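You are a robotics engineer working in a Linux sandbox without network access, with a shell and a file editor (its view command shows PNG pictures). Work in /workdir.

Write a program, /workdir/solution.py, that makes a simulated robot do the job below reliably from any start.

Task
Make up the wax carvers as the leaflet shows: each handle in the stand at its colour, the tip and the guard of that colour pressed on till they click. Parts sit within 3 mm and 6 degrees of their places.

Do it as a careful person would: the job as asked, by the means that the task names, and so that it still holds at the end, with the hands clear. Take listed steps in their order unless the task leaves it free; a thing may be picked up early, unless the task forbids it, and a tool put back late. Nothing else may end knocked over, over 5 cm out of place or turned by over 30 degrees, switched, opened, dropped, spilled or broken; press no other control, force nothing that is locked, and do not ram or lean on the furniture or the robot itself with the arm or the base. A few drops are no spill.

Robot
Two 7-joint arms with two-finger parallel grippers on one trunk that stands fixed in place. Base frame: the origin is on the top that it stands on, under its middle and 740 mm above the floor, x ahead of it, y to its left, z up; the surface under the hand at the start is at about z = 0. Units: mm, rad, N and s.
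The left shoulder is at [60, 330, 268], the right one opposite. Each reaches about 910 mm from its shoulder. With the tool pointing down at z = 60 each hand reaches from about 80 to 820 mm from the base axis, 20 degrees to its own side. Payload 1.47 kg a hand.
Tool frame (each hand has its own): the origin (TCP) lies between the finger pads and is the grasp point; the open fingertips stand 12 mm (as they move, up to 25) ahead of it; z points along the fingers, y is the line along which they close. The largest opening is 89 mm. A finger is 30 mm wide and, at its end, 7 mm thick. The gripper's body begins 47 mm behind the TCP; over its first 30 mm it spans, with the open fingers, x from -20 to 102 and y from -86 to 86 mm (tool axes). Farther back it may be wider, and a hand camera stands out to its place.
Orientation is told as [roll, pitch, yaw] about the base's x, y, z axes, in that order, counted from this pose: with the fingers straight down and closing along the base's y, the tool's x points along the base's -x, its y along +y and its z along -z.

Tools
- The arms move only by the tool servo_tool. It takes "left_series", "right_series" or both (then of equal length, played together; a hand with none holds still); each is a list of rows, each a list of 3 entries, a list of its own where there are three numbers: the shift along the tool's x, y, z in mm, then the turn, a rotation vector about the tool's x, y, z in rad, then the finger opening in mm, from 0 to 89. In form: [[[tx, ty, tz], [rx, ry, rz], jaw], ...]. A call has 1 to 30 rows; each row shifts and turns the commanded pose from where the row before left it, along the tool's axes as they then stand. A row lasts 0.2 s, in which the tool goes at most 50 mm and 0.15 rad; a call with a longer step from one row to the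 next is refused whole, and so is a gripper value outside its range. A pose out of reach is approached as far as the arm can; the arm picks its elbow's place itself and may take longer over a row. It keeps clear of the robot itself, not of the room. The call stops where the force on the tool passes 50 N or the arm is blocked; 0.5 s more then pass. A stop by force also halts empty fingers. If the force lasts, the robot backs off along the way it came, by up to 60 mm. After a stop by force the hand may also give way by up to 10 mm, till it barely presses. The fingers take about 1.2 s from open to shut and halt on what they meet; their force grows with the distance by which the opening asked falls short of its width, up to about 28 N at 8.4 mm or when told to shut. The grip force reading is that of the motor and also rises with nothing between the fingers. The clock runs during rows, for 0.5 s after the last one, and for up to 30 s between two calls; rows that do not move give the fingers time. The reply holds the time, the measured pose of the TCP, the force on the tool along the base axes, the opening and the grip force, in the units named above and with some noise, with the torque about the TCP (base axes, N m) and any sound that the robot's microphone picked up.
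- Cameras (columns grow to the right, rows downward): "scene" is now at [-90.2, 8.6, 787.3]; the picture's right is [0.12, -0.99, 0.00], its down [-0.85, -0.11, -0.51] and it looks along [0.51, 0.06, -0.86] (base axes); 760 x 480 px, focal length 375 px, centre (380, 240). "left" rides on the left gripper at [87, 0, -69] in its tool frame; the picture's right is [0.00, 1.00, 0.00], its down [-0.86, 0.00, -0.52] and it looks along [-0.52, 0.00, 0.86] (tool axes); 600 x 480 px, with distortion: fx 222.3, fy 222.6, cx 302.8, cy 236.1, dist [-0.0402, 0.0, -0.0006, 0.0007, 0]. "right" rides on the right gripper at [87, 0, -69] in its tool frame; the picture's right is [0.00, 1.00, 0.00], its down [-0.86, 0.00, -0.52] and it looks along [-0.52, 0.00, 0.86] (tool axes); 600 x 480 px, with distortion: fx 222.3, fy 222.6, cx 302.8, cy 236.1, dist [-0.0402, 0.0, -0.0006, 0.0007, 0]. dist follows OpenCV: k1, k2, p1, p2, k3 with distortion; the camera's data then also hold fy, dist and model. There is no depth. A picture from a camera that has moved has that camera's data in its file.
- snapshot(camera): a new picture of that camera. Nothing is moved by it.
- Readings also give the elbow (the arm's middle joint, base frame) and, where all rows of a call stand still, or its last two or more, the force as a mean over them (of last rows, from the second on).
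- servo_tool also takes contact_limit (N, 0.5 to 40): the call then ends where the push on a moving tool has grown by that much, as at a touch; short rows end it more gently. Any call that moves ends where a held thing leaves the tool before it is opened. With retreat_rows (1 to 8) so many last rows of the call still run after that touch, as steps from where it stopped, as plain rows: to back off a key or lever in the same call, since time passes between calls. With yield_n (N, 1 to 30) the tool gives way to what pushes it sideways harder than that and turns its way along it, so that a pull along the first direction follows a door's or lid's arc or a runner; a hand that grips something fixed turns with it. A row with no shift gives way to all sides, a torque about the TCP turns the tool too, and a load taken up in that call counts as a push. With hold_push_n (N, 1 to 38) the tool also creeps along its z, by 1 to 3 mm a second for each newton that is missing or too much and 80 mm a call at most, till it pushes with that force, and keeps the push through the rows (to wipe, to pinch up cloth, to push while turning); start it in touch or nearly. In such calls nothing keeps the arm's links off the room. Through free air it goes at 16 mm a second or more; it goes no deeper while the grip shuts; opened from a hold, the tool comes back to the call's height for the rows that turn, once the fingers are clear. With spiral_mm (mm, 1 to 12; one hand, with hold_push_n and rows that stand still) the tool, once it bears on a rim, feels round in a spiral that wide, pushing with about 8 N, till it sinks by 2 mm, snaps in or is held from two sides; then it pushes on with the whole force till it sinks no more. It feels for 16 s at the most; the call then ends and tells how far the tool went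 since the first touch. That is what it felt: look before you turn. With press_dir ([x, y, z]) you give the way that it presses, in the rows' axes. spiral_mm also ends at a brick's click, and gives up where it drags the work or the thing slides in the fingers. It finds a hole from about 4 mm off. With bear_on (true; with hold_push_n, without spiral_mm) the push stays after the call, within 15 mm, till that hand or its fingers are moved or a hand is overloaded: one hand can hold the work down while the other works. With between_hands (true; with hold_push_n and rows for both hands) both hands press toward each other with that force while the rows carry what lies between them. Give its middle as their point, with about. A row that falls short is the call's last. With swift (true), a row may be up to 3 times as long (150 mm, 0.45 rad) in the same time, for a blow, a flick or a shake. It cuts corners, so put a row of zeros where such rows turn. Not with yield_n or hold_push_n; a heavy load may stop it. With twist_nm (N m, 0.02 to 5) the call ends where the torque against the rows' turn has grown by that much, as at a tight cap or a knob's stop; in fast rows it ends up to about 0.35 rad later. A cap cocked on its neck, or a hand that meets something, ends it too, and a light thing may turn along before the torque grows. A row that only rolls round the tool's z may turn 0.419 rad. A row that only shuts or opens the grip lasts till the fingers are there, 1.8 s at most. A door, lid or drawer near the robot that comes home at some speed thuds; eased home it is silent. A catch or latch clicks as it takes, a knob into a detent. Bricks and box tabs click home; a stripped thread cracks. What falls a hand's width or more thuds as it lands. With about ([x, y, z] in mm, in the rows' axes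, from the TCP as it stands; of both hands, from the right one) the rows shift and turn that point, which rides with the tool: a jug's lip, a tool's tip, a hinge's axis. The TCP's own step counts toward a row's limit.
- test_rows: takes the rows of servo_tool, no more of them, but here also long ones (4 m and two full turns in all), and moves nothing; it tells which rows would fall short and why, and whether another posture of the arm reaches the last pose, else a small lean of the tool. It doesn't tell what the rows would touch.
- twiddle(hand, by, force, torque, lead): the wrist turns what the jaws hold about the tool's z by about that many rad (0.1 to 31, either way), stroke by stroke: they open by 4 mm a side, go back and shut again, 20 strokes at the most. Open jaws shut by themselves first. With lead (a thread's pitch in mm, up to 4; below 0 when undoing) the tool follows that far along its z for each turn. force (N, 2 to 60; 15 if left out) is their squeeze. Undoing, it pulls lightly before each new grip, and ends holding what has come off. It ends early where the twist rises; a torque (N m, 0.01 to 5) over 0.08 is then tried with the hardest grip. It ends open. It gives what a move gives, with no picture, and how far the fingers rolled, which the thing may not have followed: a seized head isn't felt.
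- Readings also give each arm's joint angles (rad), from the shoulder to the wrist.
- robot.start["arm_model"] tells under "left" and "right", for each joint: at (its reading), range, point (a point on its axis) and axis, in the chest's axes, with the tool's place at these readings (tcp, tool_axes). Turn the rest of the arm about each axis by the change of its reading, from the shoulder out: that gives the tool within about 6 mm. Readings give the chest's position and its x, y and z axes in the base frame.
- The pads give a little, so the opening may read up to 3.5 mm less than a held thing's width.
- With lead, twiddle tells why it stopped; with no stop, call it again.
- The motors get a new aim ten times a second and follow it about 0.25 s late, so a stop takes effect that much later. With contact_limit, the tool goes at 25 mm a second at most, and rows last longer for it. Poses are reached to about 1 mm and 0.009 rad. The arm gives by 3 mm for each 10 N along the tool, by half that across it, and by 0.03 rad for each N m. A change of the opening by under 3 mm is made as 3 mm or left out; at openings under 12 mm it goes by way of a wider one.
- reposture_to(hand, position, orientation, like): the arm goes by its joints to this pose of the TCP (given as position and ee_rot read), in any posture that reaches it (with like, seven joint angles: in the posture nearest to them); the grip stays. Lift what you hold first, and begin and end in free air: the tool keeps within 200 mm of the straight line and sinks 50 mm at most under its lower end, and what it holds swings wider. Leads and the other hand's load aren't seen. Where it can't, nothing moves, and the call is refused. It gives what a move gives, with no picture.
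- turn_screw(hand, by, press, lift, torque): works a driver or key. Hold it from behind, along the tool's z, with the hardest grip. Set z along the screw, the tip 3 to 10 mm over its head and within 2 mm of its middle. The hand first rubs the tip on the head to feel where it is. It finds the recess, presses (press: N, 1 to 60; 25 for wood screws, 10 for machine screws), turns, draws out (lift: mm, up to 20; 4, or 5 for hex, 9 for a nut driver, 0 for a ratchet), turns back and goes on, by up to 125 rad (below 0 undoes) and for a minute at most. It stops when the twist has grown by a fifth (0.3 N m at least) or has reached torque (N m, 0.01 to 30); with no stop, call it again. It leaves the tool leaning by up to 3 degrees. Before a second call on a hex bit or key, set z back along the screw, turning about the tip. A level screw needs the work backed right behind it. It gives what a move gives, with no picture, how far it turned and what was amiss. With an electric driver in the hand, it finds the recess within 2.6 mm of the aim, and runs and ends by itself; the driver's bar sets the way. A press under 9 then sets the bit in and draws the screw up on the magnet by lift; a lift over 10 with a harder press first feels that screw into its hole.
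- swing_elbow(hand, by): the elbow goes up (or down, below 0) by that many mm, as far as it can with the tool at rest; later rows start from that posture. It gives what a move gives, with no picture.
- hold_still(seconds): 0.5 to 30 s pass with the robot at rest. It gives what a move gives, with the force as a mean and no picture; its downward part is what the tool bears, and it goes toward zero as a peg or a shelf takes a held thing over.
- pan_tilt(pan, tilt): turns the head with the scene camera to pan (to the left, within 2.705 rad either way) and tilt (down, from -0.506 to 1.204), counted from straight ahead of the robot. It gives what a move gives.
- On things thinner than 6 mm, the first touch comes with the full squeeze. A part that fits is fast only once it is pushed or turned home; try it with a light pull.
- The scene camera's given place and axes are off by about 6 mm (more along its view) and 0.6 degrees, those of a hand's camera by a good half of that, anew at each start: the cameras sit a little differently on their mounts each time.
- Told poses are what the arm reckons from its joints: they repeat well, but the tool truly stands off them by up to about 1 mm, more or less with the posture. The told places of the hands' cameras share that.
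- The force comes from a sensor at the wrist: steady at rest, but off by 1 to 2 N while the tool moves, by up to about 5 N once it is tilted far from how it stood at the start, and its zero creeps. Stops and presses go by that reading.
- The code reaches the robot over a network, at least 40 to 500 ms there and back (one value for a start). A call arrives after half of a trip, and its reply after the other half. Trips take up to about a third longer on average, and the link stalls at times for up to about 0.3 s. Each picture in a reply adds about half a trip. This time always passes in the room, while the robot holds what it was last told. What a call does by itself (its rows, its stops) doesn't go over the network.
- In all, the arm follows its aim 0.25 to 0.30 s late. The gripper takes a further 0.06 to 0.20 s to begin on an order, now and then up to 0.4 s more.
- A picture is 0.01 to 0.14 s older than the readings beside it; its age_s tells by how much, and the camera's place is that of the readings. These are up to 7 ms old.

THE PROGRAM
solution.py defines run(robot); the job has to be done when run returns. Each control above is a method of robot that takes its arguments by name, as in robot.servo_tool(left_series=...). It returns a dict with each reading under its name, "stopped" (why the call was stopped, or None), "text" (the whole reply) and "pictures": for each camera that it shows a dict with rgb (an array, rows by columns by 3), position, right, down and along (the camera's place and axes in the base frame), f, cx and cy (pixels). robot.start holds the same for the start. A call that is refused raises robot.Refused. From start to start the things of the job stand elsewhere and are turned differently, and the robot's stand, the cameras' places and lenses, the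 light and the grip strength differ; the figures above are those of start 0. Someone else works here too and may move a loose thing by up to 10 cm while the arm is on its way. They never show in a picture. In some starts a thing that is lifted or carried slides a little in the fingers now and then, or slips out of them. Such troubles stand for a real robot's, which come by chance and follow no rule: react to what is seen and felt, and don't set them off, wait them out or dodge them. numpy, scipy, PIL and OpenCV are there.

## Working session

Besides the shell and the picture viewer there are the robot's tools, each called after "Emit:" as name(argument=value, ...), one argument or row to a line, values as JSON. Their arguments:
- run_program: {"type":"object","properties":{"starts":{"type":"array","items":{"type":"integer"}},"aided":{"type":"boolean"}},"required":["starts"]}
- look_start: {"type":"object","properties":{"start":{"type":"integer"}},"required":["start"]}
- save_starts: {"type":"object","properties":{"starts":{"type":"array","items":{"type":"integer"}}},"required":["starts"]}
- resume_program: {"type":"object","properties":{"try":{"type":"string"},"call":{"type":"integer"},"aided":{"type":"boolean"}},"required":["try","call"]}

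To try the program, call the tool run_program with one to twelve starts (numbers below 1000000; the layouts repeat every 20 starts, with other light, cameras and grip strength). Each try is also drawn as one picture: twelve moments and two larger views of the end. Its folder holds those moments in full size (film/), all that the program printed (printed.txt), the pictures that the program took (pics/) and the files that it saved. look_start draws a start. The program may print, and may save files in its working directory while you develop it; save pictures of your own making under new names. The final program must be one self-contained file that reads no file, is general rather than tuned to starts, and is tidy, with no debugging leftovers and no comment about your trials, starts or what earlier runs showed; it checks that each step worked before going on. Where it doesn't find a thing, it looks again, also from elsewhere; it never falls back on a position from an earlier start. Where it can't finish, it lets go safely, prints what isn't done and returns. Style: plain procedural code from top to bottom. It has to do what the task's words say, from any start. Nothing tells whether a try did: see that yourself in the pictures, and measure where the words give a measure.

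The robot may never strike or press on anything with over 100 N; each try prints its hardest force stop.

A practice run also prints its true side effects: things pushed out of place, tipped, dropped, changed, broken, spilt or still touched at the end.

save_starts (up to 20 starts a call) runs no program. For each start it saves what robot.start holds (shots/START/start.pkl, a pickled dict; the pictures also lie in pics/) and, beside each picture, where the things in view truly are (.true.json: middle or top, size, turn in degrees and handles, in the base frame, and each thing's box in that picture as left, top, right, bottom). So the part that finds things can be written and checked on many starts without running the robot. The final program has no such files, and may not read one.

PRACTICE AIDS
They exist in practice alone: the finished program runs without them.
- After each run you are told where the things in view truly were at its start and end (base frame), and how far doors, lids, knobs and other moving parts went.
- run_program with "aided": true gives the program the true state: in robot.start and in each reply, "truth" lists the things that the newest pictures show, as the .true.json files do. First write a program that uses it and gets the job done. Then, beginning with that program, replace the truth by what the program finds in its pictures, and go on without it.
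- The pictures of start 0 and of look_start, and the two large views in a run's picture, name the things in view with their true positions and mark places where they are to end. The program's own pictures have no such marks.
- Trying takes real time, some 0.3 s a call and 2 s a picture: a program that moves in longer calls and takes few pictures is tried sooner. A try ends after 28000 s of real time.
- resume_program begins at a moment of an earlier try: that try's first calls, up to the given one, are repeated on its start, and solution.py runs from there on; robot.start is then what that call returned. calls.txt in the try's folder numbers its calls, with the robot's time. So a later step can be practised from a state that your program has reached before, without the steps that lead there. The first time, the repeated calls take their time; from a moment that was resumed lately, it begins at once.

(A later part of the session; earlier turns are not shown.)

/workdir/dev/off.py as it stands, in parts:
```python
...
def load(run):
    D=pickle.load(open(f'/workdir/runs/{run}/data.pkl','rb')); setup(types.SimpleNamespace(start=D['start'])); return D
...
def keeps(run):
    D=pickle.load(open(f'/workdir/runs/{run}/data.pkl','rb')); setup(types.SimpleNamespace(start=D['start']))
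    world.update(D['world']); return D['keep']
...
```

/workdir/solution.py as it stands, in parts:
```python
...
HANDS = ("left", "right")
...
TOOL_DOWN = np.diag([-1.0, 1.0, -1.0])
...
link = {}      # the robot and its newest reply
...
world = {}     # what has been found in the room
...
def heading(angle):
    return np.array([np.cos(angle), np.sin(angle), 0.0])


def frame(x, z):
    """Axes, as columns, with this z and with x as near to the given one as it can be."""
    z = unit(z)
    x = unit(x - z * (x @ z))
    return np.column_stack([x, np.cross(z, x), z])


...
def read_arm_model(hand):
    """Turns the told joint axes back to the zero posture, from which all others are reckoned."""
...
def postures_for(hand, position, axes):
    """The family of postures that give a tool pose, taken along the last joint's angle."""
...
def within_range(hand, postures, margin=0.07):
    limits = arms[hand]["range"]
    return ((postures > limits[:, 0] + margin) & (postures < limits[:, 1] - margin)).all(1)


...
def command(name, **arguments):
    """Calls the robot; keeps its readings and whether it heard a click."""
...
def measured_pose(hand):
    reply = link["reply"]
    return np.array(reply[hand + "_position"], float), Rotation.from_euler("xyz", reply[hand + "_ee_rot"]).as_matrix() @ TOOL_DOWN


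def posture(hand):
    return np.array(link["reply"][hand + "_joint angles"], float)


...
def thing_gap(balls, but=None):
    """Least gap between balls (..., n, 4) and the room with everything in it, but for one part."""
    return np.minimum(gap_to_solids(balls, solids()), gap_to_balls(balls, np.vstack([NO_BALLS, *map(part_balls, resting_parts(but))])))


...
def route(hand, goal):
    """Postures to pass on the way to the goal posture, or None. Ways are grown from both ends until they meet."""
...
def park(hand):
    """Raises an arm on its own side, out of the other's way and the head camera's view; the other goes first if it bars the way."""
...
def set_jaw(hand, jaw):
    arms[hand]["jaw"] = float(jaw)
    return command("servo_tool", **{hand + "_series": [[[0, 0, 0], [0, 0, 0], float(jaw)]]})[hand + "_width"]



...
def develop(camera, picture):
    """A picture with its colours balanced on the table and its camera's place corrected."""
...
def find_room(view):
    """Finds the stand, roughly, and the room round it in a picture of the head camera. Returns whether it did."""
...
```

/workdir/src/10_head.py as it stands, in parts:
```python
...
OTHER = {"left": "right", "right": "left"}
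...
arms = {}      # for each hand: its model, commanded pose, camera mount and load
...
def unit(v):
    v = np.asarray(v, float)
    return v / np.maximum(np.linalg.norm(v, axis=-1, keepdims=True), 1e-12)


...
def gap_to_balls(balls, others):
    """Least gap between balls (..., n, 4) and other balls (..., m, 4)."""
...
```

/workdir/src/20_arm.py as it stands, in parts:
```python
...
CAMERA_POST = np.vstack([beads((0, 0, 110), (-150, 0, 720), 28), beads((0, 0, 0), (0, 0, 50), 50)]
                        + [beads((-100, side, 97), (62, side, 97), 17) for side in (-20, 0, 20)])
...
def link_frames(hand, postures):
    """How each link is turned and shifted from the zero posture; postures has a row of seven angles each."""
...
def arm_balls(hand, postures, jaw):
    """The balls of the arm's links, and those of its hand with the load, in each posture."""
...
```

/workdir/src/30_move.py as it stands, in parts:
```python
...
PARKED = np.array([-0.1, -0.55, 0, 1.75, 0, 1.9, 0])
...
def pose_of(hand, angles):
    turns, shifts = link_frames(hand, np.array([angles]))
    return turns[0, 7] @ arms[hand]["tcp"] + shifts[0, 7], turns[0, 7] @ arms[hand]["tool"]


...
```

Emit:
run_program(
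  starts=[49],
  aided=true,
)

```text
start 49: the program ran to its end; ended at 11 s after 12 calls; force stops 0; side effects: none; picture: runs/020_start49/film.png
truly, at the start (base frame, mm): needle carver handle middle [306.0, 172.0, 23.0], turned -95.0 degrees; spoon carver handle middle [315.0, 279.0, 23.0], turned -95.0 degrees; ball carver handle middle [302.0, 136.0, 23.0], turned -95.0 degrees; hook carver handle middle [312.0, 244.0, 23.0], turned -95.0 degrees; loop carver handle middle [309.0, 207.0, 23.0], turned -95.0 degrees; tip guard middle [381.0, -236.0, 8.0], turned 127.0 degrees; spoon tip middle [159.0, -335.0, 36.0], turned -85.0 degrees; tip guard middle [389.0, -312.0, 8.0], turned 126.0 degrees; tip guard middle [260.0, -284.0, 20.0], turned 9.0 degrees; hook tip middle [156.0, -295.0, 36.0], turned -85.0 degrees; tip guard middle [319.0, -423.0, 8.0], turned -58.0 degrees; tip guard middle [359.0, -152.0, 8.0], turned -97.0 degrees; carver set leaflet middle [503.0, 80.0, 133.0], turned -85.0 degrees; guard board middle [264.0, -268.0, 14.0], turned -63.0 degrees; handle rest middle [303.0, 208.0, 11.0], turned -95.0 degrees; mould cover plate middle [250.0, -530.0, 8.0], turned 0.0 degrees
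truly, at the end (base frame, mm): needle carver handle middle [306.0, 172.0, 23.0], turned -95.0 degrees; spoon carver handle middle [315.0, 279.0, 23.0], turned -95.0 degrees; ball carver handle middle [302.0, 136.0, 23.0], turned -95.0 degrees; hook carver handle middle [312.0, 244.0, 23.0], turned -95.0 degrees; loop carver handle middle [309.0, 207.0, 23.0], turned -95.0 degrees; tip guard middle [381.0, -236.0, 8.0], turned 127.0 degrees; spoon tip middle [159.0, -335.0, 36.0], turned -85.0 degrees; tip guard middle [389.0, -312.0, 8.0], turned 126.0 degrees; tip guard middle [260.0, -284.0, 20.0], turned 9.0 degrees; tip guard middle [319.0, -423.0, 8.0], turned -58.0 degrees; tip guard middle [359.0, -152.0, 8.0], turned -97.0 degrees
 body; short by 20.0 mm and 0.052 rad; no clear posture reaches the last pose from here; it does with the tool turned by [-0.227, 0.14, 0.0] rad about the base axes)", 'left hand would fall short': "row 1 (row 1: the arm would meet the robot's body; short by 20.0 mm and 0.052 rad; no clear posture reaches the last pose from here; it does with the tool turned by [-0.227, 0.14, 0.0] rad about the base axes)"}
right [212. 234. 106.] 0 {'stopped': None, 'text': "right hand would fall short: row 1 (row 1: the arm would meet the robot's body; short by 3.0 mm and 0.017 rad; no clear posture reaches the last pose from here; it does with the tool turned by [0.07, 0.244, -0.052] rad about the base axes)", 'right hand would fall short': "row 1 (row 1: the arm would meet the robot's body; short by 3.0 mm and 0.017 rad; no clear posture reaches the last pose from here; it does with the tool turned by [0.07, 0.244, -0.052] rad about the base axes)"}
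right [212. 234. 106.] 70 {'stopped': None, 'text': "right hand would fall short: row 1 (row 1: the arm would meet the robot's body; short by 13.0 mm and 0.035 rad; no clear posture reaches the last pose from here; it does with the tool turned by [-0.14, 0.209, -0.07] rad about the base axes)", 'right hand would fall short': "row 1 (row 1: the arm would meet the robot's body; short by 13.0 mm and 0.035 rad; no clear posture reaches the last pose from here; it does with the tool turned by [-0.14, 0.209, -0.07] rad about the base axes)"}
right [ 156. -291.  110.] 0 {'stopped': None, 'text': "right hand would fall short: row 1 (row 1: the arm would meet the robot's body; short by 42.0 mm and 0.14 rad; no clear posture reaches the last pose from here)", 'right hand would fall short': "row 1 (row 1: the arm would meet the robot's body; short by 42.0 mm and 0.14 rad; no clear posture reaches the last pose from here)"}
right [ 156. -291.  110.] 70 {'stopped': None, 'text': "right hand would fall short: row 1 (row 1: the arm would meet the robot's body; short by 68.0 mm and 0.192 rad; no clear posture reaches the last pose from here)", 'right hand would fall short': "row 1 (row 1: the arm would meet the robot's body; short by 68.0 mm and 0.192 rad; no clear posture reaches the last pose from here)"}
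right [296.  -2. 155.] 0 {'stopped': None, 'text': 'every row is in reach', 'every row is in reach': ''}
right [296.  -2. 155.] 70 {'stopped': None, 'text': 'every row is in reach', 'every row is in reach': ''}
None ['Refused', 'start']
```

```bash
cd /workdir && cat > dev/v5.py <<'EOF'
exec(open('/workdir/dev/off.py').read())
keeps('019_start40')
def parts_gap(h,q,oq=PARKED):
    q=np.array(q,float)[None]
    L,G=arm_balls(h,q,30); L=L[0];G=G[0]; ow=arms[h]['owner']
    OL,OG=arm_balls(OTHER[h],oq[None],30); OL=OL[0];OG=OG[0]
    mine={f'L{i}':L[ow==i] for i in range(7)}; mine['G']=G
    theirs={'post':CAMERA_POST,**{f'o{i}':OL[ow==i] for i in range(7)},'oG':OG}
    out=[]
    for a,A in mine.items():
        for b,B in theirs.items():
            if a not in('L0','L1'): out.append((float(gap_to_balls(A,B)),a,b))
    for a in ('L4','L5','L6','G'):
        for b in ('L0','L1','L2','L3','L4','L5'):
            ia=7 if a=='G' else int(a[1])
            if ia-int(b[1])>=3 or (a,b)==('G','L5'): out.append((float(gap_to_balls(mine[a],mine[b])),a,b))
    return [(round(g),a,b) for g,a,b in sorted(out)[:5]]
if __name__=='__main__':
  for h,q in (('left',[1.16,0.77,0.25,1.27,0.06,1.38,0.73]),('left',[1.24,0.77,0.14,1.22,0.1,1.41,0.64]),('left',[1.37,0.73,0.03,1.32,-0.2,1.29,-0.67]),('left',[1.46,0.84,-0.05,1.13,-0.19,1.44,-0.67]),('right',[1.38,0.65,-0.01,1.46,-0.18,1.22,-0.67]),('right',[1.48,0.59,-0.14,1.56,-0.1,1.18,-0.71]),('right',[1.69,-1.94,-0.96,3.07,-0.87,2.21,0.45]),('right',[1.37,-1.8,-1.07,2.96,-0.84,2.17,0.73]),('right',[1.26,-1.5,-0.78,2.69,-0.64,2.12,0.42]),('right',[-0.14,-1.69,-0.73,2.82,-0.2,1.9,0.18]),('right',[0.41,-1.89,-0.18,2.68,-0.59,1.81,0.09]),('right',[-0.66,-1.07,1.33,2.3,1.04,1.41,0.17]),('right',[-0.62,-1.08,1.29,2.3,1.04,1.4,0.11]),('left',[1.11,-0.52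,0.1,2.35,-0.52,-0.88,-0.3])):
    p,a=pose_of(h,np.array(q)); print(h,q,p.round(),a[:,0].round(1),parts_gap(h,q))
EOF
python3 dev/v5.py; grep -o "^[a-z]* \[[^]]*\] [0-9]* {'stopped': None, 'text': [^,]*" runs/020_start49/printed.txt | head -4 | cut -c1-250
```

```text
left [1.16, 0.77, 0.25, 1.27, 0.06, 1.38, 0.73] [ 154. -254.  112.] [ 0.8 -0.5 -0.3] [(19, 'G', 'o1'), (20, 'G', 'o0'), (23, 'G', 'o2'), (48, 'L6', 'o2'), (59, 'G', 'L5')]
left [1.24, 0.77, 0.14, 1.22, 0.1, 1.41, 0.64] [ 160. -261.  122.] [ 0.7 -0.6 -0.3] [(18, 'G', 'o1'), (21, 'G', 'o0'), (23, 'G', 'o2'), (49, 'L6', 'o2'), (59, 'G', 'L5')]
left [1.37, 0.73, 0.03, 1.32, -0.2, 1.29, -0.67] [ 206. -256.  108.] [-0.5 -0.8 -0.3] [(14, 'G', 'o1'), (16, 'G', 'o0'), (22, 'G', 'o2'), (29, 'L6', 'o2'), (41, 'L6', 'o1')]
left [1.46, 0.84, -0.05, 1.13, -0.19, 1.44, -0.67] [ 197. -265.  111.] [-0.5 -0.8 -0.3] [(8, 'G', 'o1'), (9, 'G', 'o0'), (10, 'G', 'o2'), (15, 'L6', 'o2'), (17, 'L6', 'o1')]
right [1.38, 0.65, -0.01, 1.46, -0.18, 1.22, -0.67] [212. 234. 107.] [-0.5  0.8 -0.2] [(20, 'G', 'o1'), (22, 'G', 'o0'), (25, 'G', 'o2'), (33, 'L6', 'o2'), (56, 'L6', 'o1')]
right [1.48, 0.59, -0.14, 1.56, -0.1, 1.18, -0.71] [208. 217. 109.] [-0.5  0.8 -0.2] [(19, 'G', 'o1'), (21, 'G', 'o0'), (23, 'G', 'o2'), (28, 'L6', 'o2'), (63, 'L6', 'o1')]
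right [1.69, -1.94, -0.96, 3.07, -0.87, 2.21, 0.45] [ 156. -291.  110.] [ 0.3  0.9 -0.2] [(13, 'G', 'L1'), (21, 'G', 'L0'), (31, 'L6', 'L1'), (32, 'G', 'L2'), (45, 'L6', 'L2')]
right [1.37, -1.8, -1.07, 2.96, -0.84, 2.17, 0.73] [ 163. -331.  115.] [ 0.8  0.5 -0.4] [(21, 'G', 'L1'), (28, 'G', 'L0'), (42, 'G', 'L2'), (55, 'G', 'L5'), (55, 'L6', 'L1')]
right [1.26, -1.5, -0.78, 2.69, -0.64, 2.12, 0.42] [ 206. -369.  207.] [ 0.8  0.5 -0.3] [(55, 'G', 'L1'), (60, 'G', 'L5'), (71, 'G', 'L2'), (81, 'G', 'L0'), (93, 'G', 'L4')]
right [-0.14, -1.69, -0.73, 2.82, -0.2, 1.9, 0.18] [ 139. -374.  238.] [ 0.9 -0.3 -0. ] [(11, 'G', 'L1'), (24, 'G', 'L2'), (44, 'G', 'L0'), (63, 'G', 'L5'), (80, 'L6', 'L1')]
right [0.41, -1.89, -0.18, 2.68, -0.59, 1.81, 0.09] [ 182. -448.  355.] [0.8 0.1 0.5] [(64, 'G', 'L5'), (90, 'G', 'L1'), (101, 'G', 'L2'), (118, 'G', 'L4'), (135, 'L5', 'L2')]
right [-0.66, -1.07, 1.33, 2.3, 1.04, 1.41, 0.17] [296.  -1. 155.] [ 1. -0. -0.] [(18, 'L4', 'post'), (63, 'G', 'L5'), (63, 'L3', 'post'), (115, 'L5', 'post'), (118, 'L5', 'L2')]
right [-0.62, -1.08, 1.29, 2.3, 1.04, 1.4, 0.11] [294.   6. 170.] [1.  0.1 0. ] [(14, 'L4', 'post'), (64, 'G', 'L5'), (72, 'L3', 'post'), (107, 'L5', 'post'), (119, 'L5', 'L2')]
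left [1.11, -0.52, 0.1, 2.35, -0.52, -0.88, -0.3] [ 76. -94. 704.] [-0.8  0.4  0.5] [(69, 'G', 'L5'), (104, 'G', 'post'), (111, 'G', 'L4'), (149, 'L6', 'post'), (164, 'G', 'o4')]
left [ 154. -254.  112.] 0 {'stopped': None, 'text': 'left hand would fall short: row 1 (row 1: the arm would meet the other arm; short by 29.0 mm and 0.035 rad; no clear posture reaches the last pose from here; it does with the tool turned by [-0.40
left [ 154. -254.  112.] 70 {'stopped': None, 'text': "left hand would fall short: row 1 (row 1: the arm would meet the robot's body; short by 37.0 mm and 0.035 rad; no clear posture reaches the last pose from here)"
left [ 206. -255.  108.] 0 {'stopped': None, 'text': "left hand would fall short: row 1 (row 1: the arm would meet the robot's body; short by 5.0 mm and 0.017 rad; no clear posture reaches the last pose from here; it does with the tool turned by [-0.
left [ 206. -255.  108.] 70 {'stopped': None, 'text': "left hand would fall short: row 1 (row 1: the arm would meet the robot's body; short by 20.0 mm and 0.052 rad; no clear posture reaches the last pose from here; it does with the tool turned by [-
```

```bash
cd /workdir && cat > dev/x2.py <<'EOF'

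import pickle
def self_gap(hand, Q):
    links, gripper = arm_balls(hand, Q, 30); owner = arms[hand]["owner"]
    rest = np.hstack(arm_balls(OTHER[hand], posture(OTHER[hand])[None], 30))[0]
    sw = np.concatenate([links[:, owner >= 2], gripper], 1); outer = np.concatenate([links[:, owner >= 5], gripper], 1)
    return np.minimum.reduce([gap_to_balls(sw, CAMERA_POST), gap_to_balls(sw, rest), gap_to_balls(outer, links[:, owner <= 2])])
def room_gap(hand, Q):
    links, gripper = arm_balls(hand, Q, 30)
    return np.minimum(thing_gap(links[:, arms[hand]["owner"] >= 3]), thing_gap(gripper))
REC = []
def go(hand, q, tag):
    p, a = pose_of(hand, q); f = posture(hand)
    try:
        r = command("reposture_to", hand=hand, position=p.tolist(), like=q.tolist(), orientation=Rotation.from_matrix(a @ TOOL_DOWN).as_euler("xyz").tolist())
        arms[hand].update(parked=False, aim=measured_pose(hand))
        REC.append(dict(hand=hand, tag=tag, f=f, q=q, got=posture(hand), other=posture(OTHER[hand]), stopped=r['stopped'], clock=r['clock']))
        return np.abs(posture(hand) - q).max() < 0.25
    except link['robot'].Refused as e:
        REC.append(dict(hand=hand, tag=tag, f=f, q=q, got=None, other=posture(OTHER[hand]), stopped=str(e)))
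        return False
def goto(hand, q):
    way = route(hand, q)
    return way is not None and all(go(hand, w, 'route') for w in way)
def run(robot):
    link.update(robot=robot, reply=robot.start, clicked=False)
    world.update(parts={}, boards={}, solids={"table": np.array([[0, 0, 1, 60.0]])}, casts={}, mounts={})
    for hand in HANDS:
        read_arm_model(hand)
        arms[hand].update(aim=measured_pose(hand), jaw=89.0)
    find_room(develop("scene", robot.start["pictures"]["scene"]))
    R = np.random.default_rng(int(abs(robot.start['left_position'][0]) * 10))
    for hand in HANDS: park(hand); set_jaw(hand, 30)
    try:
        for hand in HANDS:
            n = 0
            while n < 45:
                p = np.array([R.uniform(40, 400), R.uniform(-480, 480), R.uniform(90, 240)])
                a = frame(heading(R.uniform(0, 7)), -Z + heading(R.uniform(0, 7)) * R.uniform(0, 1.2))
                Q = postures_for(hand, p, a)
                if not len(Q): continue
                q = Q[R.integers(len(Q))]
                if not -5 < self_gap(hand, q[None])[0] < 12: continue
                S = q + np.linspace(0, 0.8, 80)[:, None] * (PARKED - q); g = self_gap(hand, S)
                if g.max() < 50: continue
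                k = np.argmax(g > 50); S, g = S[:k + 1], g[:k + 1]
                if room_gap(hand, S).min() < 15: continue
                n += 1
                if not goto(hand, S[-1]): continue
                for want in (40, 35, 31, 28, 25, 22, 19, 16, 12, 8, 4):
                    if want < g.min() or not go(hand, S[np.flatnonzero(g <= want).max()], 'near'): break
                go(hand, S[-1], 'back')
            goto(hand, PARKED)
            for i in range(110):
                while True:
                    q = posture(hand) + R.normal(0, 1, 7) * R.uniform(0.3, 1.1) * [1, .7, .7, .7, 1, 1, 1.8] + 0.3 * (PARKED - posture(hand))
                    S = np.linspace(posture(hand), q, 30)
                    if within_range(hand, q[None])[0] and min(self_gap(hand, S)[3:].min(), room_gap(hand, S)[3:].min()) > 45: break
                    if R.uniform() < 0.01: goto(hand, PARKED)
                go(hand, q, 'free')
            goto(hand, PARKED)
    finally:
        pickle.dump(dict(rec=REC, start=robot.start), open('rec.pkl', 'wb'))
EOF
cat src/*.py dev/x2.py > solution.py
```

```text
(no output)
```

Emit:
run_program(
  starts=[43],
  aided=true,
)

```text
start 43: the program ran to its end; ended at 2036 s after 1271 calls; force stops 0; side effects: none; picture: runs/021_start43/film.png
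truly, at the start (base frame, mm): needle carver handle middle [324.0, 260.0, 23.0], turned -61.0 degrees; spoon carver handle middle [271.0, 354.0, 23.0], turned -61.0 degrees; ball carver handle middle [341.0, 229.0, 23.0], turned -61.0 degrees; hook carver handle middle [288.0, 324.0, 23.0], turned -61.0 degrees; loop carver handle middle [306.0, 292.0, 23.0], turned -61.0 degrees; needle tip middle [231.0, -350.0, 36.0], turned -116.0 degrees; tip guard middle [406.0, -167.0, 8.0], turned 42.0 degrees; tip guard middle [411.0, -338.0, 8.0], turned 61.0 degrees; ball tip middle [267.0, -278.0, 34.0], turned -116.0 degrees; tip guard middle [372.0, -269.0, 20.0], turned -12.0 degrees; hook tip middle [213.0, -386.0, 36.0], turned -116.0 degrees; tip guard middle [371.0, -386.0, 8.0], turned -87.0 degrees; loop tip middle [249.0, -314.0, 36.0], turned -116.0 degrees; tip guard middle [472.0, -150.0, 8.0], turned -103.0 degrees; guard board middle [355.0, -291.0, 14.0], turned -103.0 degrees; carver set leaflet middle [610.0, -81.0, 133.0], turned -89.0 degrees
truly, at the end (base frame, mm): needle carver handle middle [324.0, 260.0, 23.0], turned -61.0 degrees; spoon carver handle middle [271.0, 354.0, 23.0], turned -61.0 degrees; ball carver handle middle [341.0, 229.0, 23.0], turned -61.0 degrees; hook carver handle middle [288.0, 324.0, 23.0], turned -61.0 degrees; loop carver handle middle [306.0, 292.0, 23.0], turned -61.0 degrees; needle tip middle [231.0, -350.0, 36.0], turned -116.0 degrees; tip guard middle [406.0, -167.0, 8.0], turned 42.0 degrees; tip guard middle [411.0, -338.0, 8.0], turned 61.0 degrees; ball tip middle [267.0, -278.0, 34.0], turned -116.0 degrees; tip guard middle [372.0, -269.0, 20.0], turned -12.0 degrees; tip guard middle [371.0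, -386.0, 8.0], turned -87.0 degrees; loop tip middle [249.0, -314.0, 36.0], turned -116.0 degrees; tip guard middle [472.0, -150.0, 8.0], turned -103.0 degrees
```

```bash
cd /workdir && cat > dev/v6.py <<'EOF'
__name__='x'
exec(open('/workdir/dev/v5.py').read())
D=pickle.load(open('/workdir/runs/021_start43/rec.pkl','rb')); REC=D['rec']
from collections import defaultdict
def ok(r): return r['got'] is not None and np.abs(r['got']-r['q']).max()<0.25
cat=defaultdict(lambda:[[],[],[]])
for r in REC:
    if r['tag']=='near':
        g=[x for x in parts_gap(r['hand'],r['q'],r['other'])][0]
        cat[g[1:]][0 if ok(r) else 1 if r['got'] is None else 2].append(g[0])
for k,(a,b,c) in sorted(cat.items()): print(k,'ok n',len(a),'min',sorted(a)[:4],'refused',sorted(b)[::-1],'deviated',sorted(c)[::-1])
for tag in ('near','route','back','free'):
    R=[r for r in REC if r['tag']==tag]; d=np.array([np.abs(r['got']-r['q']).max() for r in R if r['got'] is not None])
    print(tag,len(R),'refused',len(R)-len(d),'dev pct',np.percentile(d,[50,80,90,95,99,100]), 'stopped',sum(r['got'] is not None and bool(r['stopped']) for r in R))
for r in REC:
    if r['tag']!='near' and not ok(r):
        h,f,g=r['hand'],r['f'],r['q']
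        P=np.array([pose_of(h,f+s*(g-f))[0] for s in np.linspace(0,1,21)])
        u=unit(P[-1]-P[0]); off=np.linalg.norm((P-P[0])-np.outer(np.clip((P-P[0])@u,0,np.linalg.norm(P[-1]-P[0])),u),axis=1).max()
        print(r['tag'],h[0],g.round(1),'step',(g-f).round(1),'off',round(off),'sink',round(min(P[0,2],P[-1,2])-P[:,2].min()),parts_gap(h,g,r['other'])[0],None if r['got'] is None else (r['got']-g).round(1))
EOF
python3 dev/v6.py | cut -c1-220 | head -90
```

```text
('G', 'L1') ok n 44 min [11, 14, 16, 18] refused [19, 18, 18, 15, 15, 9] deviated []
('G', 'L2') ok n 80 min [2, 3, 4, 6] refused [19, 17, 12] deviated []
('G', 'o1') ok n 31 min [4, 7, 11, 11] refused [14, 13, 6] deviated []
('G', 'o2') ok n 124 min [0, 3, 3, 4] refused [9, 8, 6, 3, 2, 1, -1] deviated []
('G', 'post') ok n 70 min [1, 1, 2, 3] refused [] deviated []
('L3', 'post') ok n 125 min [3, 3, 4, 5] refused [15, 14, 13, 11, 9, 6, 3] deviated [37]
('L4', 'post') ok n 111 min [2, 3, 3, 4] refused [12, 11, 0] deviated []
('L5', 'L1') ok n 7 min [18, 22, 22, 26] refused [14] deviated []
('L5', 'L2') ok n 25 min [17, 20, 20, 23] refused [24, 23, 22, 16, 14] deviated []
('L5', 'post') ok n 11 min [0, 7, 7, 14] refused [] deviated []
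('L6', 'L2') ok n 12 min [9, 10, 14, 14] refused [] deviated []
('L6', 'o2') ok n 83 min [1, 7, 7, 8] refused [7, 6, 6, 3] deviated []
('L6', 'oG') ok n 32 min [2, 6, 6, 6] refused [-2] deviated []
('L6', 'post') ok n 47 min [3, 3, 6, 6] refused [] deviated []
near 843 refused 40 dev pct [0.04 0.07 0.08 0.09 0.12 0.28] stopped 0
route 114 refused 0 dev pct [0.02 0.05 0.07 0.09 1.53 1.62] stopped 3
back 90 refused 0 dev pct [0.02 0.04 0.05 0.07 0.12 0.26] stopped 0
free 220 refused 14 dev pct [0.03 0.08 0.23 0.66 1.93 3.28] stopped 1
free l [ 0.3 -0.3  1.1  2.1 -2.2  2.7  0.6] step [-0.1 -0.   1.5  0.5 -2.2  0.8  0.3] off 67 sink 13 (27, 'G', 'L5') None
free l [ 0.9  0.   0.2  0.8 -0.1  2.2  2.1] step [ 0.9  0.2  0.1 -0.1 -0.3  1.2  2. ] off 75 sink 0 (60, 'G', 'L5') [-0.3  0.   0.4 -0.  -0.   0.   0. ]
free l [-0.9 -0.9  0.8  1.4  1.1  1.   3. ] step [-0.8 -0.4 -0.1 -0.6  1.   0.3  2. ] off 52 sink 0 (47, 'L4', 'post') [ 3.3  1.8 -3.1  0.  -0.2 -0.1  0.1]
free l [-0.5 -1.   0.5  0.2  0.8  1.4  0.6] step [ 0.1 -0.3  0.3 -0.9  0.3 -0.2  1.2] off 112 sink 0 (60, 'G', 'L5') None
free l [ 2.2  0.  -0.4  0.9 -0.4  2.1  1.1] step [ 1.5  0.2  0.1 -1.2 -0.7  0.1  0.6] off 95 sink 0 (56, 'G', 'L5') [-0.4 -0.   0.4 -0.  -0.   0.   0. ]
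free l [ 1.4 -0.2  0.1  2.1 -1.9  2.7 -1.3] step [ 0.9  0.  -0.6  0.3 -0.7  0.8 -1.3] off 22 sink 0 (24, 'G', 'L5') None
free l [ 0.9 -0.1 -0.5  2.1 -1.3  2.9 -1.1] step [ 0.5 -0.2 -0.6  0.5 -0.8  0.2 -1.3] off 4 sink 0 (-3, 'G', 'L4') None
free l [0.2 0.1 0.3 1.9 1.5 2.6 1.6] step [-0.3  0.4  0.   0.1  0.9  0.2  1.8] off 32 sink 0 (26, 'G', 'L5') None
free l [-0.1 -1.2  0.1  1.1  0.1  2.3  1.4] step [-0.1 -0.5 -0.  -0.5 -0.4  0.6  0.9] off 41 sink 0 (46, 'G', 'L5') [ 0.8  0.4  0.9 -0.1 -0.7  0.2  0.9]
free l [-0.1 -0.9  0.4  2.   2.7  1.6 -0.7] step [-0.2 -0.8  0.2  0.2  0.6  0.8  1.2] off 78 sink 0 (72, 'G', 'L5') [ 0.7  0.1 -0.3 -0.1 -0.3 -0.3 -0.3]
free l [ 1.1  0.4 -0.3  2.   0.1  2.8  1.8] step [-0.   0.2  0.3  0.  -0.4  0.4 -1. ] off 19 sink 0 (11, 'G', 'L4') None
free l [-0.4 -1.   0.1  2.2  1.3  1.6  2.9] step [-1.2 -0.9  0.1 -0.   1.1 -0.8  0.2] off 69 sink 0 (68, 'G', 'L5') [ 1.7  0.4 -0.5 -0.3 -0.  -1.1 -1.2]
route l [ 0.2 -0.5 -0.   1.7  0.4  1.1  0.3] step [-1.1  0.1  0.4 -0.2 -0.9  0.6 -1.5] off 11 sink 0 (62, 'G', 'L5') [ 1.1 -0.1 -0.4  0.2  0.8 -0.6  1.4]
route l [-0.1 -0.6  0.   1.8  0.   1.9  0. ] step [-1.4  0.1  0.4 -0.1 -1.2  1.4 -1.7] off 65 sink 0 (65, 'G', 'L5') [ 1.4 -0.1 -0.4  0.1  1.2 -1.4  1.6]
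route l [-0.1 -0.6  0.   1.8  0.   1.9  0. ] step [-1.4  0.1  0.4 -0.1 -1.2  1.4 -1.6] off 66 sink 0 (65, 'G', 'L5') [ 1.2 -0.  -0.3  0.1  1.2 -1.3  1.6]
free l [ 0.5  0.4 -0.4  2.  -0.7  2.8  1.3] step [ 0.8  0.6 -0.6 -0.  -1.2  0.3  1.2] off 49 sink 27 (10, 'G', 'L5') None
back r [-0.8 -1.1  0.7  1.8  0.3  2.  -0.5] step [-0.2 -0.2 -0.1 -0.   0.1  0.1 -0.2] off 2 sink 0 (51, 'L4', 'post') [ 0.3  0.2  0.   0.  -0.1 -0.1  0.2]
free r [ 0.9 -1.3  0.6  2.1 -1.4  1.3 -2.2] step [ 1.2 -0.2  1.  -0.2 -1.2  0.1 -2.3] off 143 sink 0 (58, 'G', 'L5') [ 0.3  0.2  0.  -0.  -0.2  0.3  0. ]
free r [-1.8  0.1 -0.7  0.7 -1.5  2.6  0.3] step [-1.8  0.3 -1.5  0.2 -1.6 -0.4  0.1] off 287 sink 2 (41, 'G', 'L4') None
free r [ 0.2 -0.7 -0.2  1.   0.2  3.   0.2] step [ 0.2 -0.6 -0.9  0.6  0.2  0.1  0. ] off 12 sink 0 (-12, 'G', 'L4') None
free r [-0.2 -0.4  1.3  1.   0.8  1.6  0.6] step [ 0.5  0.   0.1  0.4  0.9 -0.7  0.3] off 62 sink 10 (57, 'G', 'post') None
free r [-0.3 -1.5  0.4  2.1 -0.5  2.4  0.3] step [-0.5 -0.8  0.2  0.1  0.2 -0.1  0.3] off 25 sink 0 (55, 'G', 'L5') [ 1.2  0.6 -0.  -0.1  0.4  0.4  1.6]
free r [ 0.5  0.1  0.2  2.3 -0.5  2.9  1.2] step [-0.5  0.   0.1  0.4 -0.4  0.3 -0.9] off 10 sink 0 (3, 'G', 'L4') None
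free r [ 0.3 -1.5  0.1  2.   0.4  2.1 -0.5] step [-1.  -1.4  0.1 -0.1  0.4  0.1 -1.4] off 82 sink 0 (71, 'G', 'L5') [ 1.9  0.6  0.2  0.  -0.8 -0.   1.6]
free r [ 0.2 -0.  -0.4  2.4 -0.2  0.4  1.3] step [ 1.7 -0.5 -1.2  0.4  1.  -0.   1.4] off 45 sink 32 (59, 'G', 'L5') [-0.3  0.   0.3 -0.   0.  -0.  -0. ]
free r [ 0.7 -1.3  0.5  2.1 -0.   1.8 -0.7] step [ 0.2 -0.9  0.4  0.4 -0.8 -0.2 -0.1] off 28 sink 3 (72, 'G', 'L5') [ 0.7  0.3 -0.  -0.  -0.3  0.1  0.6]
free r [-0.5 -1.  -0.6  2.1  0.4  1.5  1.3] step [ 1.3 -0.5  0.3 -0.6 -0.4 -0.2  0. ] off 40 sink 0 (59, 'G', 'L5') [-0.6  0.3  0.2 -0.1  0.3  0.3 -0.3]
free r [-0.2 -1.3 -0.4  2.  -0.2  0.4  0.4] step [ 0.2 -0.9  0.4  0.1 -0.8 -1.  -0.7] off 58 sink 0 (61, 'G', 'L5') [-1.4  0.5  0.1 -0.1  1.8  0.9 -0.9]
free r [0.2 0.  0.1 1.  1.2 1.1 1.9] step [-0.9  0.   0.6 -0.9  0.9  0.6 -0.2] off 55 sink 0 (65, 'G', 'L5') [ 0.6  0.  -0.7 -0.   0.   0.  -0. ]
free r [ 0.3 -0.8 -1.1  1.7  0.4  1.5  1.6] step [-0.4 -0.1 -0.3  0.2  0.4 -0.2 -0.3] off 8 sink 0 (62, 'G', 'L5') [-0.2  0.3 -0.1 -0.   0.3  0.2 -0.2]
free r [-0.7  0.2  0.   0.4 -0.5  0.8  1.1] step [-0.1  0.4 -1.  -1.   0.8 -0.1 -1. ] off 87 sink 0 (59, 'G', 'L5') [-0.2 -0.   0.3  0.1 -0.1 -0.   0. ]
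free r [ 0.4 -1.8 -0.5  0.9 -0.1  1.   2.3] step [ 0.6 -1.5 -0.2 -0.1 -0.2  0.1  0.9] off 267 sink 0 (71, 'G', 'L5') None
free r [ 0.9 -1.1  0.1  0.8 -1.1  1.7 -1.2] step [ 0.2 -0.3  0.4 -0.3  0.2 -0.5 -0.6] off 35 sink 0 (66, 'G', 'L5') [-0.9  0.5 -1.3  0.   1.9 -0.1 -0.6]
free r [ 0.3 -1.4 -0.6  1.6  0.4  2.7 -0.7] step [ 0.2 -1.3  0.9  0.  -0.   2.2 -0.1] off 229 sink 0 (32, 'G', 'L5') [-0.3  0.2 -0.2 -0.  -0.1  0.1 -0.5]
free r [ 1.5 -0.1  0.2  1.   0.3  2.9 -1.3] step [ 0.8 -0.   0.7 -0.6 -0.3  0.9 -0.2] off 87 sink 0 (-2, 'G', 'L4') None
free r [ 1.  -1.6  0.2  1.8 -0.6  2.5 -2.5] step [ 0.2 -0.6 -0.5 -0.6  0.2 -0.3 -0.2] off 2 sink 0 (43, 'G', 'L5') [ 1.8  0.9  0.3 -0.1  1.1  0.2  3. ]
free r [ 0.9 -1.  -0.6  1.4 -0.6  0.7  0.7] step [ 1.  -0.5  0.   0.7 -0.6 -1.1  1.6] off 62 sink 0 (59, 'G', 'L5') None
```

```bash
cd /workdir && cat > dev/v7.py <<'EOF'
__name__='x'
exec(open('/workdir/dev/v5.py').read())
D=pickle.load(open('/workdir/runs/021_start43/rec.pkl','rb')); REC=D['rec']
def joints(h,q):
    T,S=link_frames(h,q[None]); P=arms[h]['points']; m=[1,1 if h=='left' else -1,1]
    return [(T[0,i]@P[i]+S[0,i])*m for i in (3,5)]
rows=[]
for r in REC:
    if r['tag'] in('free','route','back') and not (r['got'] is not None and r['stopped']):
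        e,w=joints(r['hand'],r['q']); p,a=pose_of(r['hand'],r['q']); p=p*[1,1 if r['hand']=='left' else -1,1]
        dev=-1 if r['got'] is None else np.linalg.norm(joints(r['hand'],r['got'])[0]-e)
        rows.append((r['q'][1],dev,e,w,p,a[2,2],r['tag'],r['q']))
rows.sort(key=lambda r:r[0])
np.set_printoptions(precision=1)
for r in rows:
    if r[0]<-0.8 and r[6]=='free' or r[1]>35 or r[1]<0 and r[7][5]<2.5: print(r[6][0],round(r[0],2),'DEV' if r[1]>35 else 'REF' if r[1]<0 else '   ',round(r[1]),'elbow',r[2].round().astype(int),'wrist',r[3].round().astype(int),'tcp',r[4].round().astype(int),round(r[5],1))
d=np.array([r[1] for r in rows if r[1]>=0]); print(np.percentile(d,[50,80,90,95]))
d=np.array([(r[0],r[1]) for r in rows if r[6]!='free' and r[0]<-0.9]); print(len(d),d[:,0].min(),np.percentile(d[:,1],[50,80,90,95,100]))
EOF
python3 dev/v7.py | cut -c1-220 | head -90
```

```text
f -1.79 REF -1 elbow [-206  462  247] wrist [-448  681  377] tcp [-418  823  590] 0.8
f -1.61 DEV 409 elbow [-115  568  308] wrist [-186  537  651] tcp [ 22 496 503] -0.8
f -1.54 DEV 432 elbow [-222  400  331] wrist [-159  341  671] tcp [ -6 213 508] -0.8
f -1.53 DEV 323 elbow [-216  237  330] wrist [-65 142 632] tcp [ -4 338 475] -0.7
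f -1.45 DEV 82 elbow [-200  451  349] wrist [-173  634  647] tcp [-92 439 499] -0.7
f -1.32 DEV 325 elbow [-209  287  388] wrist [-88 460 668] tcp [ 66 593 828] 0.4
f -1.3 DEV 187 elbow [-162  486  390] wrist [-127  253  651] tcp [ 61 180 490] -0.8
f -1.26 DEV 79 elbow [-121  528  398] wrist [-157  265  628] tcp [ 39 221 790] 0.5
f -1.25 DEV 173 elbow [-199  300  411] wrist [-325  272  738] tcp [-81 266 654] -0.6
f -1.23     1 elbow [-159  188  411] wrist [-166  366  714] tcp [-87 612 722] -0.3
f -1.22     3 elbow [-183  243  417] wrist [-191  331  757] tcp [ 19 430 645] -0.7
f -1.19     5 elbow [235 139 415] wrist [433 150 705] tcp [647  76 830] 0.7
f -1.18 DEV 54 elbow [-143  483  423] wrist [-118  235  670] tcp [-97 283 417] -0.9
f -1.16     1 elbow [166 103 430] wrist [300 -36 723] tcp [ 359 -237  874] 0.8
f -1.16     2 elbow [-183  281  433] wrist [-45 334 751] tcp [208 285 736] -0.3
f -1.11 DEV 69 elbow [-108  148  433] wrist [-189  435  617] tcp [-290  590  437] -0.9
f -1.11     6 elbow [-179  293  442] wrist [ 65 479 613] tcp [251 564 455] -0.8
f -1.09     5 elbow [105  98 449] wrist [ 82  62 798] tcp [  47  109 1049] 0.9
f -1.08 DEV 142 elbow [-92 507 452] wrist [-203  623  765] tcp [ 34 687 846] 0.0
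r -1.07 DEV 68 elbow [-81 137 446] wrist [170  92 687] tcp [274 190 472] -0.9
b -1.07 DEV 71 elbow [-81 137 446] wrist [170  92 687] tcp [274 190 472] -0.9
f -1.05     12 elbow [-136  465  447] wrist [-62 134 539] tcp [ 36 369 496] -0.1
f -1.03     3 elbow [-147  422  462] wrist [183 388 579] tcp [389 264 485] -0.6
f -1.02     32 elbow [183 144 465] wrist [ 96 368 721] tcp [198 511 532] -0.8
f -1.02     1 elbow [122 113 462] wrist [248 117 790] tcp [ 346  159 1025] 0.8
f -1.02     2 elbow [ -4 544 465] wrist [-43 308 722] tcp [-20 224 479] -1.0
f -1.01     2 elbow [-160  291  465] wrist [-145  153  787] tcp [110 127 753] -0.4
f -0.97 DEV 144 elbow [-145  251  469] wrist [-23 531 642] tcp [212 542 537] -0.5
f -0.96     9 elbow [ -2 532 478] wrist [143 352 742] tcp [265 394 518] -0.9
f -0.96     17 elbow [-114  450  478] wrist [162 377 683] tcp [143 329 429] -0.9
f -0.96 REF -1 elbow [-42 521 473] wrist [126 592 773] tcp [353 595 896] 0.2
f -0.96     6 elbow [-127  227  476] wrist [-73 449 743] tcp [183 429 768] -0.1
f -0.95 REF -1 elbow [-114  208  476] wrist [-370   70  674] tcp [-264 -138  785] 0.2
f -0.95     3 elbow [-70 494 479] wrist [180 356 683] tcp [221 325 430] -1.0
f -0.94 DEV 37 elbow [-41 138 472] wrist [145  15 744] tcp [376 -96 766] -0.2
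f -0.92     20 elbow [-170  353  456] wrist [ 24 635 377] tcp [161 533 182] -0.7
f -0.9     24 elbow [ 34 537 481] wrist [-182  505  756] tcp [ -9 326 684] -0.5
f -0.9     4 elbow [-87 461 491] wrist [ 58 228 710] tcp [259 107 601] -0.6
f -0.88 DEV 64 elbow [-29 515 483] wrist [212 597 725] tcp [371 486 554] -0.8
f -0.87     6 elbow [238 242 490] wrist [424 206 786] tcp [ 530  222 1021] 0.8
f -0.87     6 elbow [ -6 511 495] wrist [-37 214 680] tcp [-14 194 424] -1.0
f -0.86 DEV 142 elbow [-128  291  496] wrist [155 192 678] tcp [115  20 866] 0.7
f -0.86     2 elbow [-100  229  498] wrist [ 69 457 705] tcp [ 46 669 558] -0.7
f -0.84     2 elbow [-121  297  502] wrist [182 321 679] tcp [338 243 489] -0.9
f -0.83     15 elbow [-99 423 502] wrist [ 90 167 652] tcp [181  78 427] -1.0
f -0.83     3 elbow [-74 454 503] wrist [-15 511 844] tcp [ 97 681 685] -0.8
f -0.82     2 elbow [-121  361  502] wrist [-101  213  820] tcp [104  73 891] 0.0
f -0.82     3 elbow [-103  255  506] wrist [ 60 230 815] tcp [ 219  210 1018] 0.8
f -0.82     2 elbow [-78 442 507] wrist [  7 332 829] tcp [209 173 860] -0.2
f -0.82 DEV 76 elbow [-113  436  486] wrist [ 73 705 612] tcp [306 625 535] -0.4
f -0.8     4 elbow [-106  271  508] wrist [235 259 590] tcp [203 321 342] -0.9
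f -0.4 REF -1 elbow [-33 263 543] wrist [-41  24 800] tcp [ -95 -186  659] -0.8
[ 2.7  8.1 14.  26.3]
82 -1.6443591875014056 [ 7.2 13.9 24.8 26.3 70.6]
```

```bash
cd /workdir && cat > dev/v8.py <<'EOF'
__name__='x'
exec(open('/workdir/dev/v5.py').read())
D=pickle.load(open('/workdir/runs/021_start43/rec.pkl','rb')); REC=D['rec']
keeps('019_start43')
print({k:v.round(2).tolist() for k,v in world['solids'].items() if 'wall' in k})
for i,r in enumerate(REC):
    if r['got'] is not None and r['stopped']:
        h=r['hand']; L,G=arm_balls(h,r['got'][None],30); ow=arms[h]['owner']
        print(i,r['tag'],h,r['clock'],r['f'].round(1),r['q'].round(1),r['got'].round(1),r['stopped'][:60],pose_of(h,r['got'])[0].round())
        B=np.vstack([L[0],G[0]]); print('  extent',(B[:,:3]-B[:,3:]).min(0).round(),(B[:,:3]+B[:,3:]).max(0).round(),parts_gap(h,r['got'],r['other'])[:2])
EOF
python3 dev/v8.py; grep -n "leant" runs/021_start43/*.txt | head; ls runs/021_start43/film
```

```text
{'back wall': [[-1.0, 0.0, 0.0, -726.0]], 'left wall': [[0.0, -1.0, 0.0, -522.0]]}
606 free left 940.3 [ 0.7 -0.1  0.   2.2  0.2  2.3  2.7] [-0.4 -1.   0.1  2.2  1.3  1.6  2.9] [ 1.3 -0.6 -0.4  1.9  1.2  0.5  1.7] stopped (left hand): the arm was blocked (forearm on somethi [378.  10. 762.]
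  extent [-89. -19. -20.] [433. 546. 806.] [(63, 'G', 'L5'), (163, 'G', 'L4')]
607 route left 941.9 [ 1.3 -0.6 -0.4  1.9  1.2  0.5  1.7] [ 0.2 -0.5 -0.   1.7  0.4  1.1  0.3] [ 1.3 -0.6 -0.4  1.9  1.2  0.5  1.7] stopped (left hand): the arm was blocked; the commanded pose [377.  11. 762.]
  extent [-90. -18. -20.] [431. 546. 807.] [(63, 'G', 'L5'), (163, 'G', 'L4')]
608 route left 943.6 [ 1.3 -0.6 -0.4  1.9  1.2  0.5  1.7] [-0.1 -0.6  0.   1.8  0.   1.9  0. ] [ 1.3 -0.6 -0.4  1.9  1.2  0.5  1.6] stopped (left hand): the arm was blocked; the commanded pose [374.  10. 759.]
  extent [-91. -18. -20.] [428. 545. 806.] [(62, 'G', 'L5'), (163, 'G', 'L4')]
609 route left 946.0 [ 1.3 -0.6 -0.4  1.9  1.2  0.5  1.6] [-0.1 -0.6  0.   1.8  0.   1.9  0. ] [ 1.1 -0.6 -0.3  1.9  1.2  0.6  1.6] stopped (left hand): the arm was blocked (forearm on somethi [371.  10. 755.]
  extent [-94. -18. -20.] [424. 539. 804.] [(61, 'G', 'L5'), (162, 'G', 'L4')]
00_0s.png
01_46s.png
02_116s.png
03_180s.png
04_276s.png
05_528s.png
06_657s.png
07_904s.png
08_1117s.png
09_1374s.png
10_1879s.png
11_2036s.png
```

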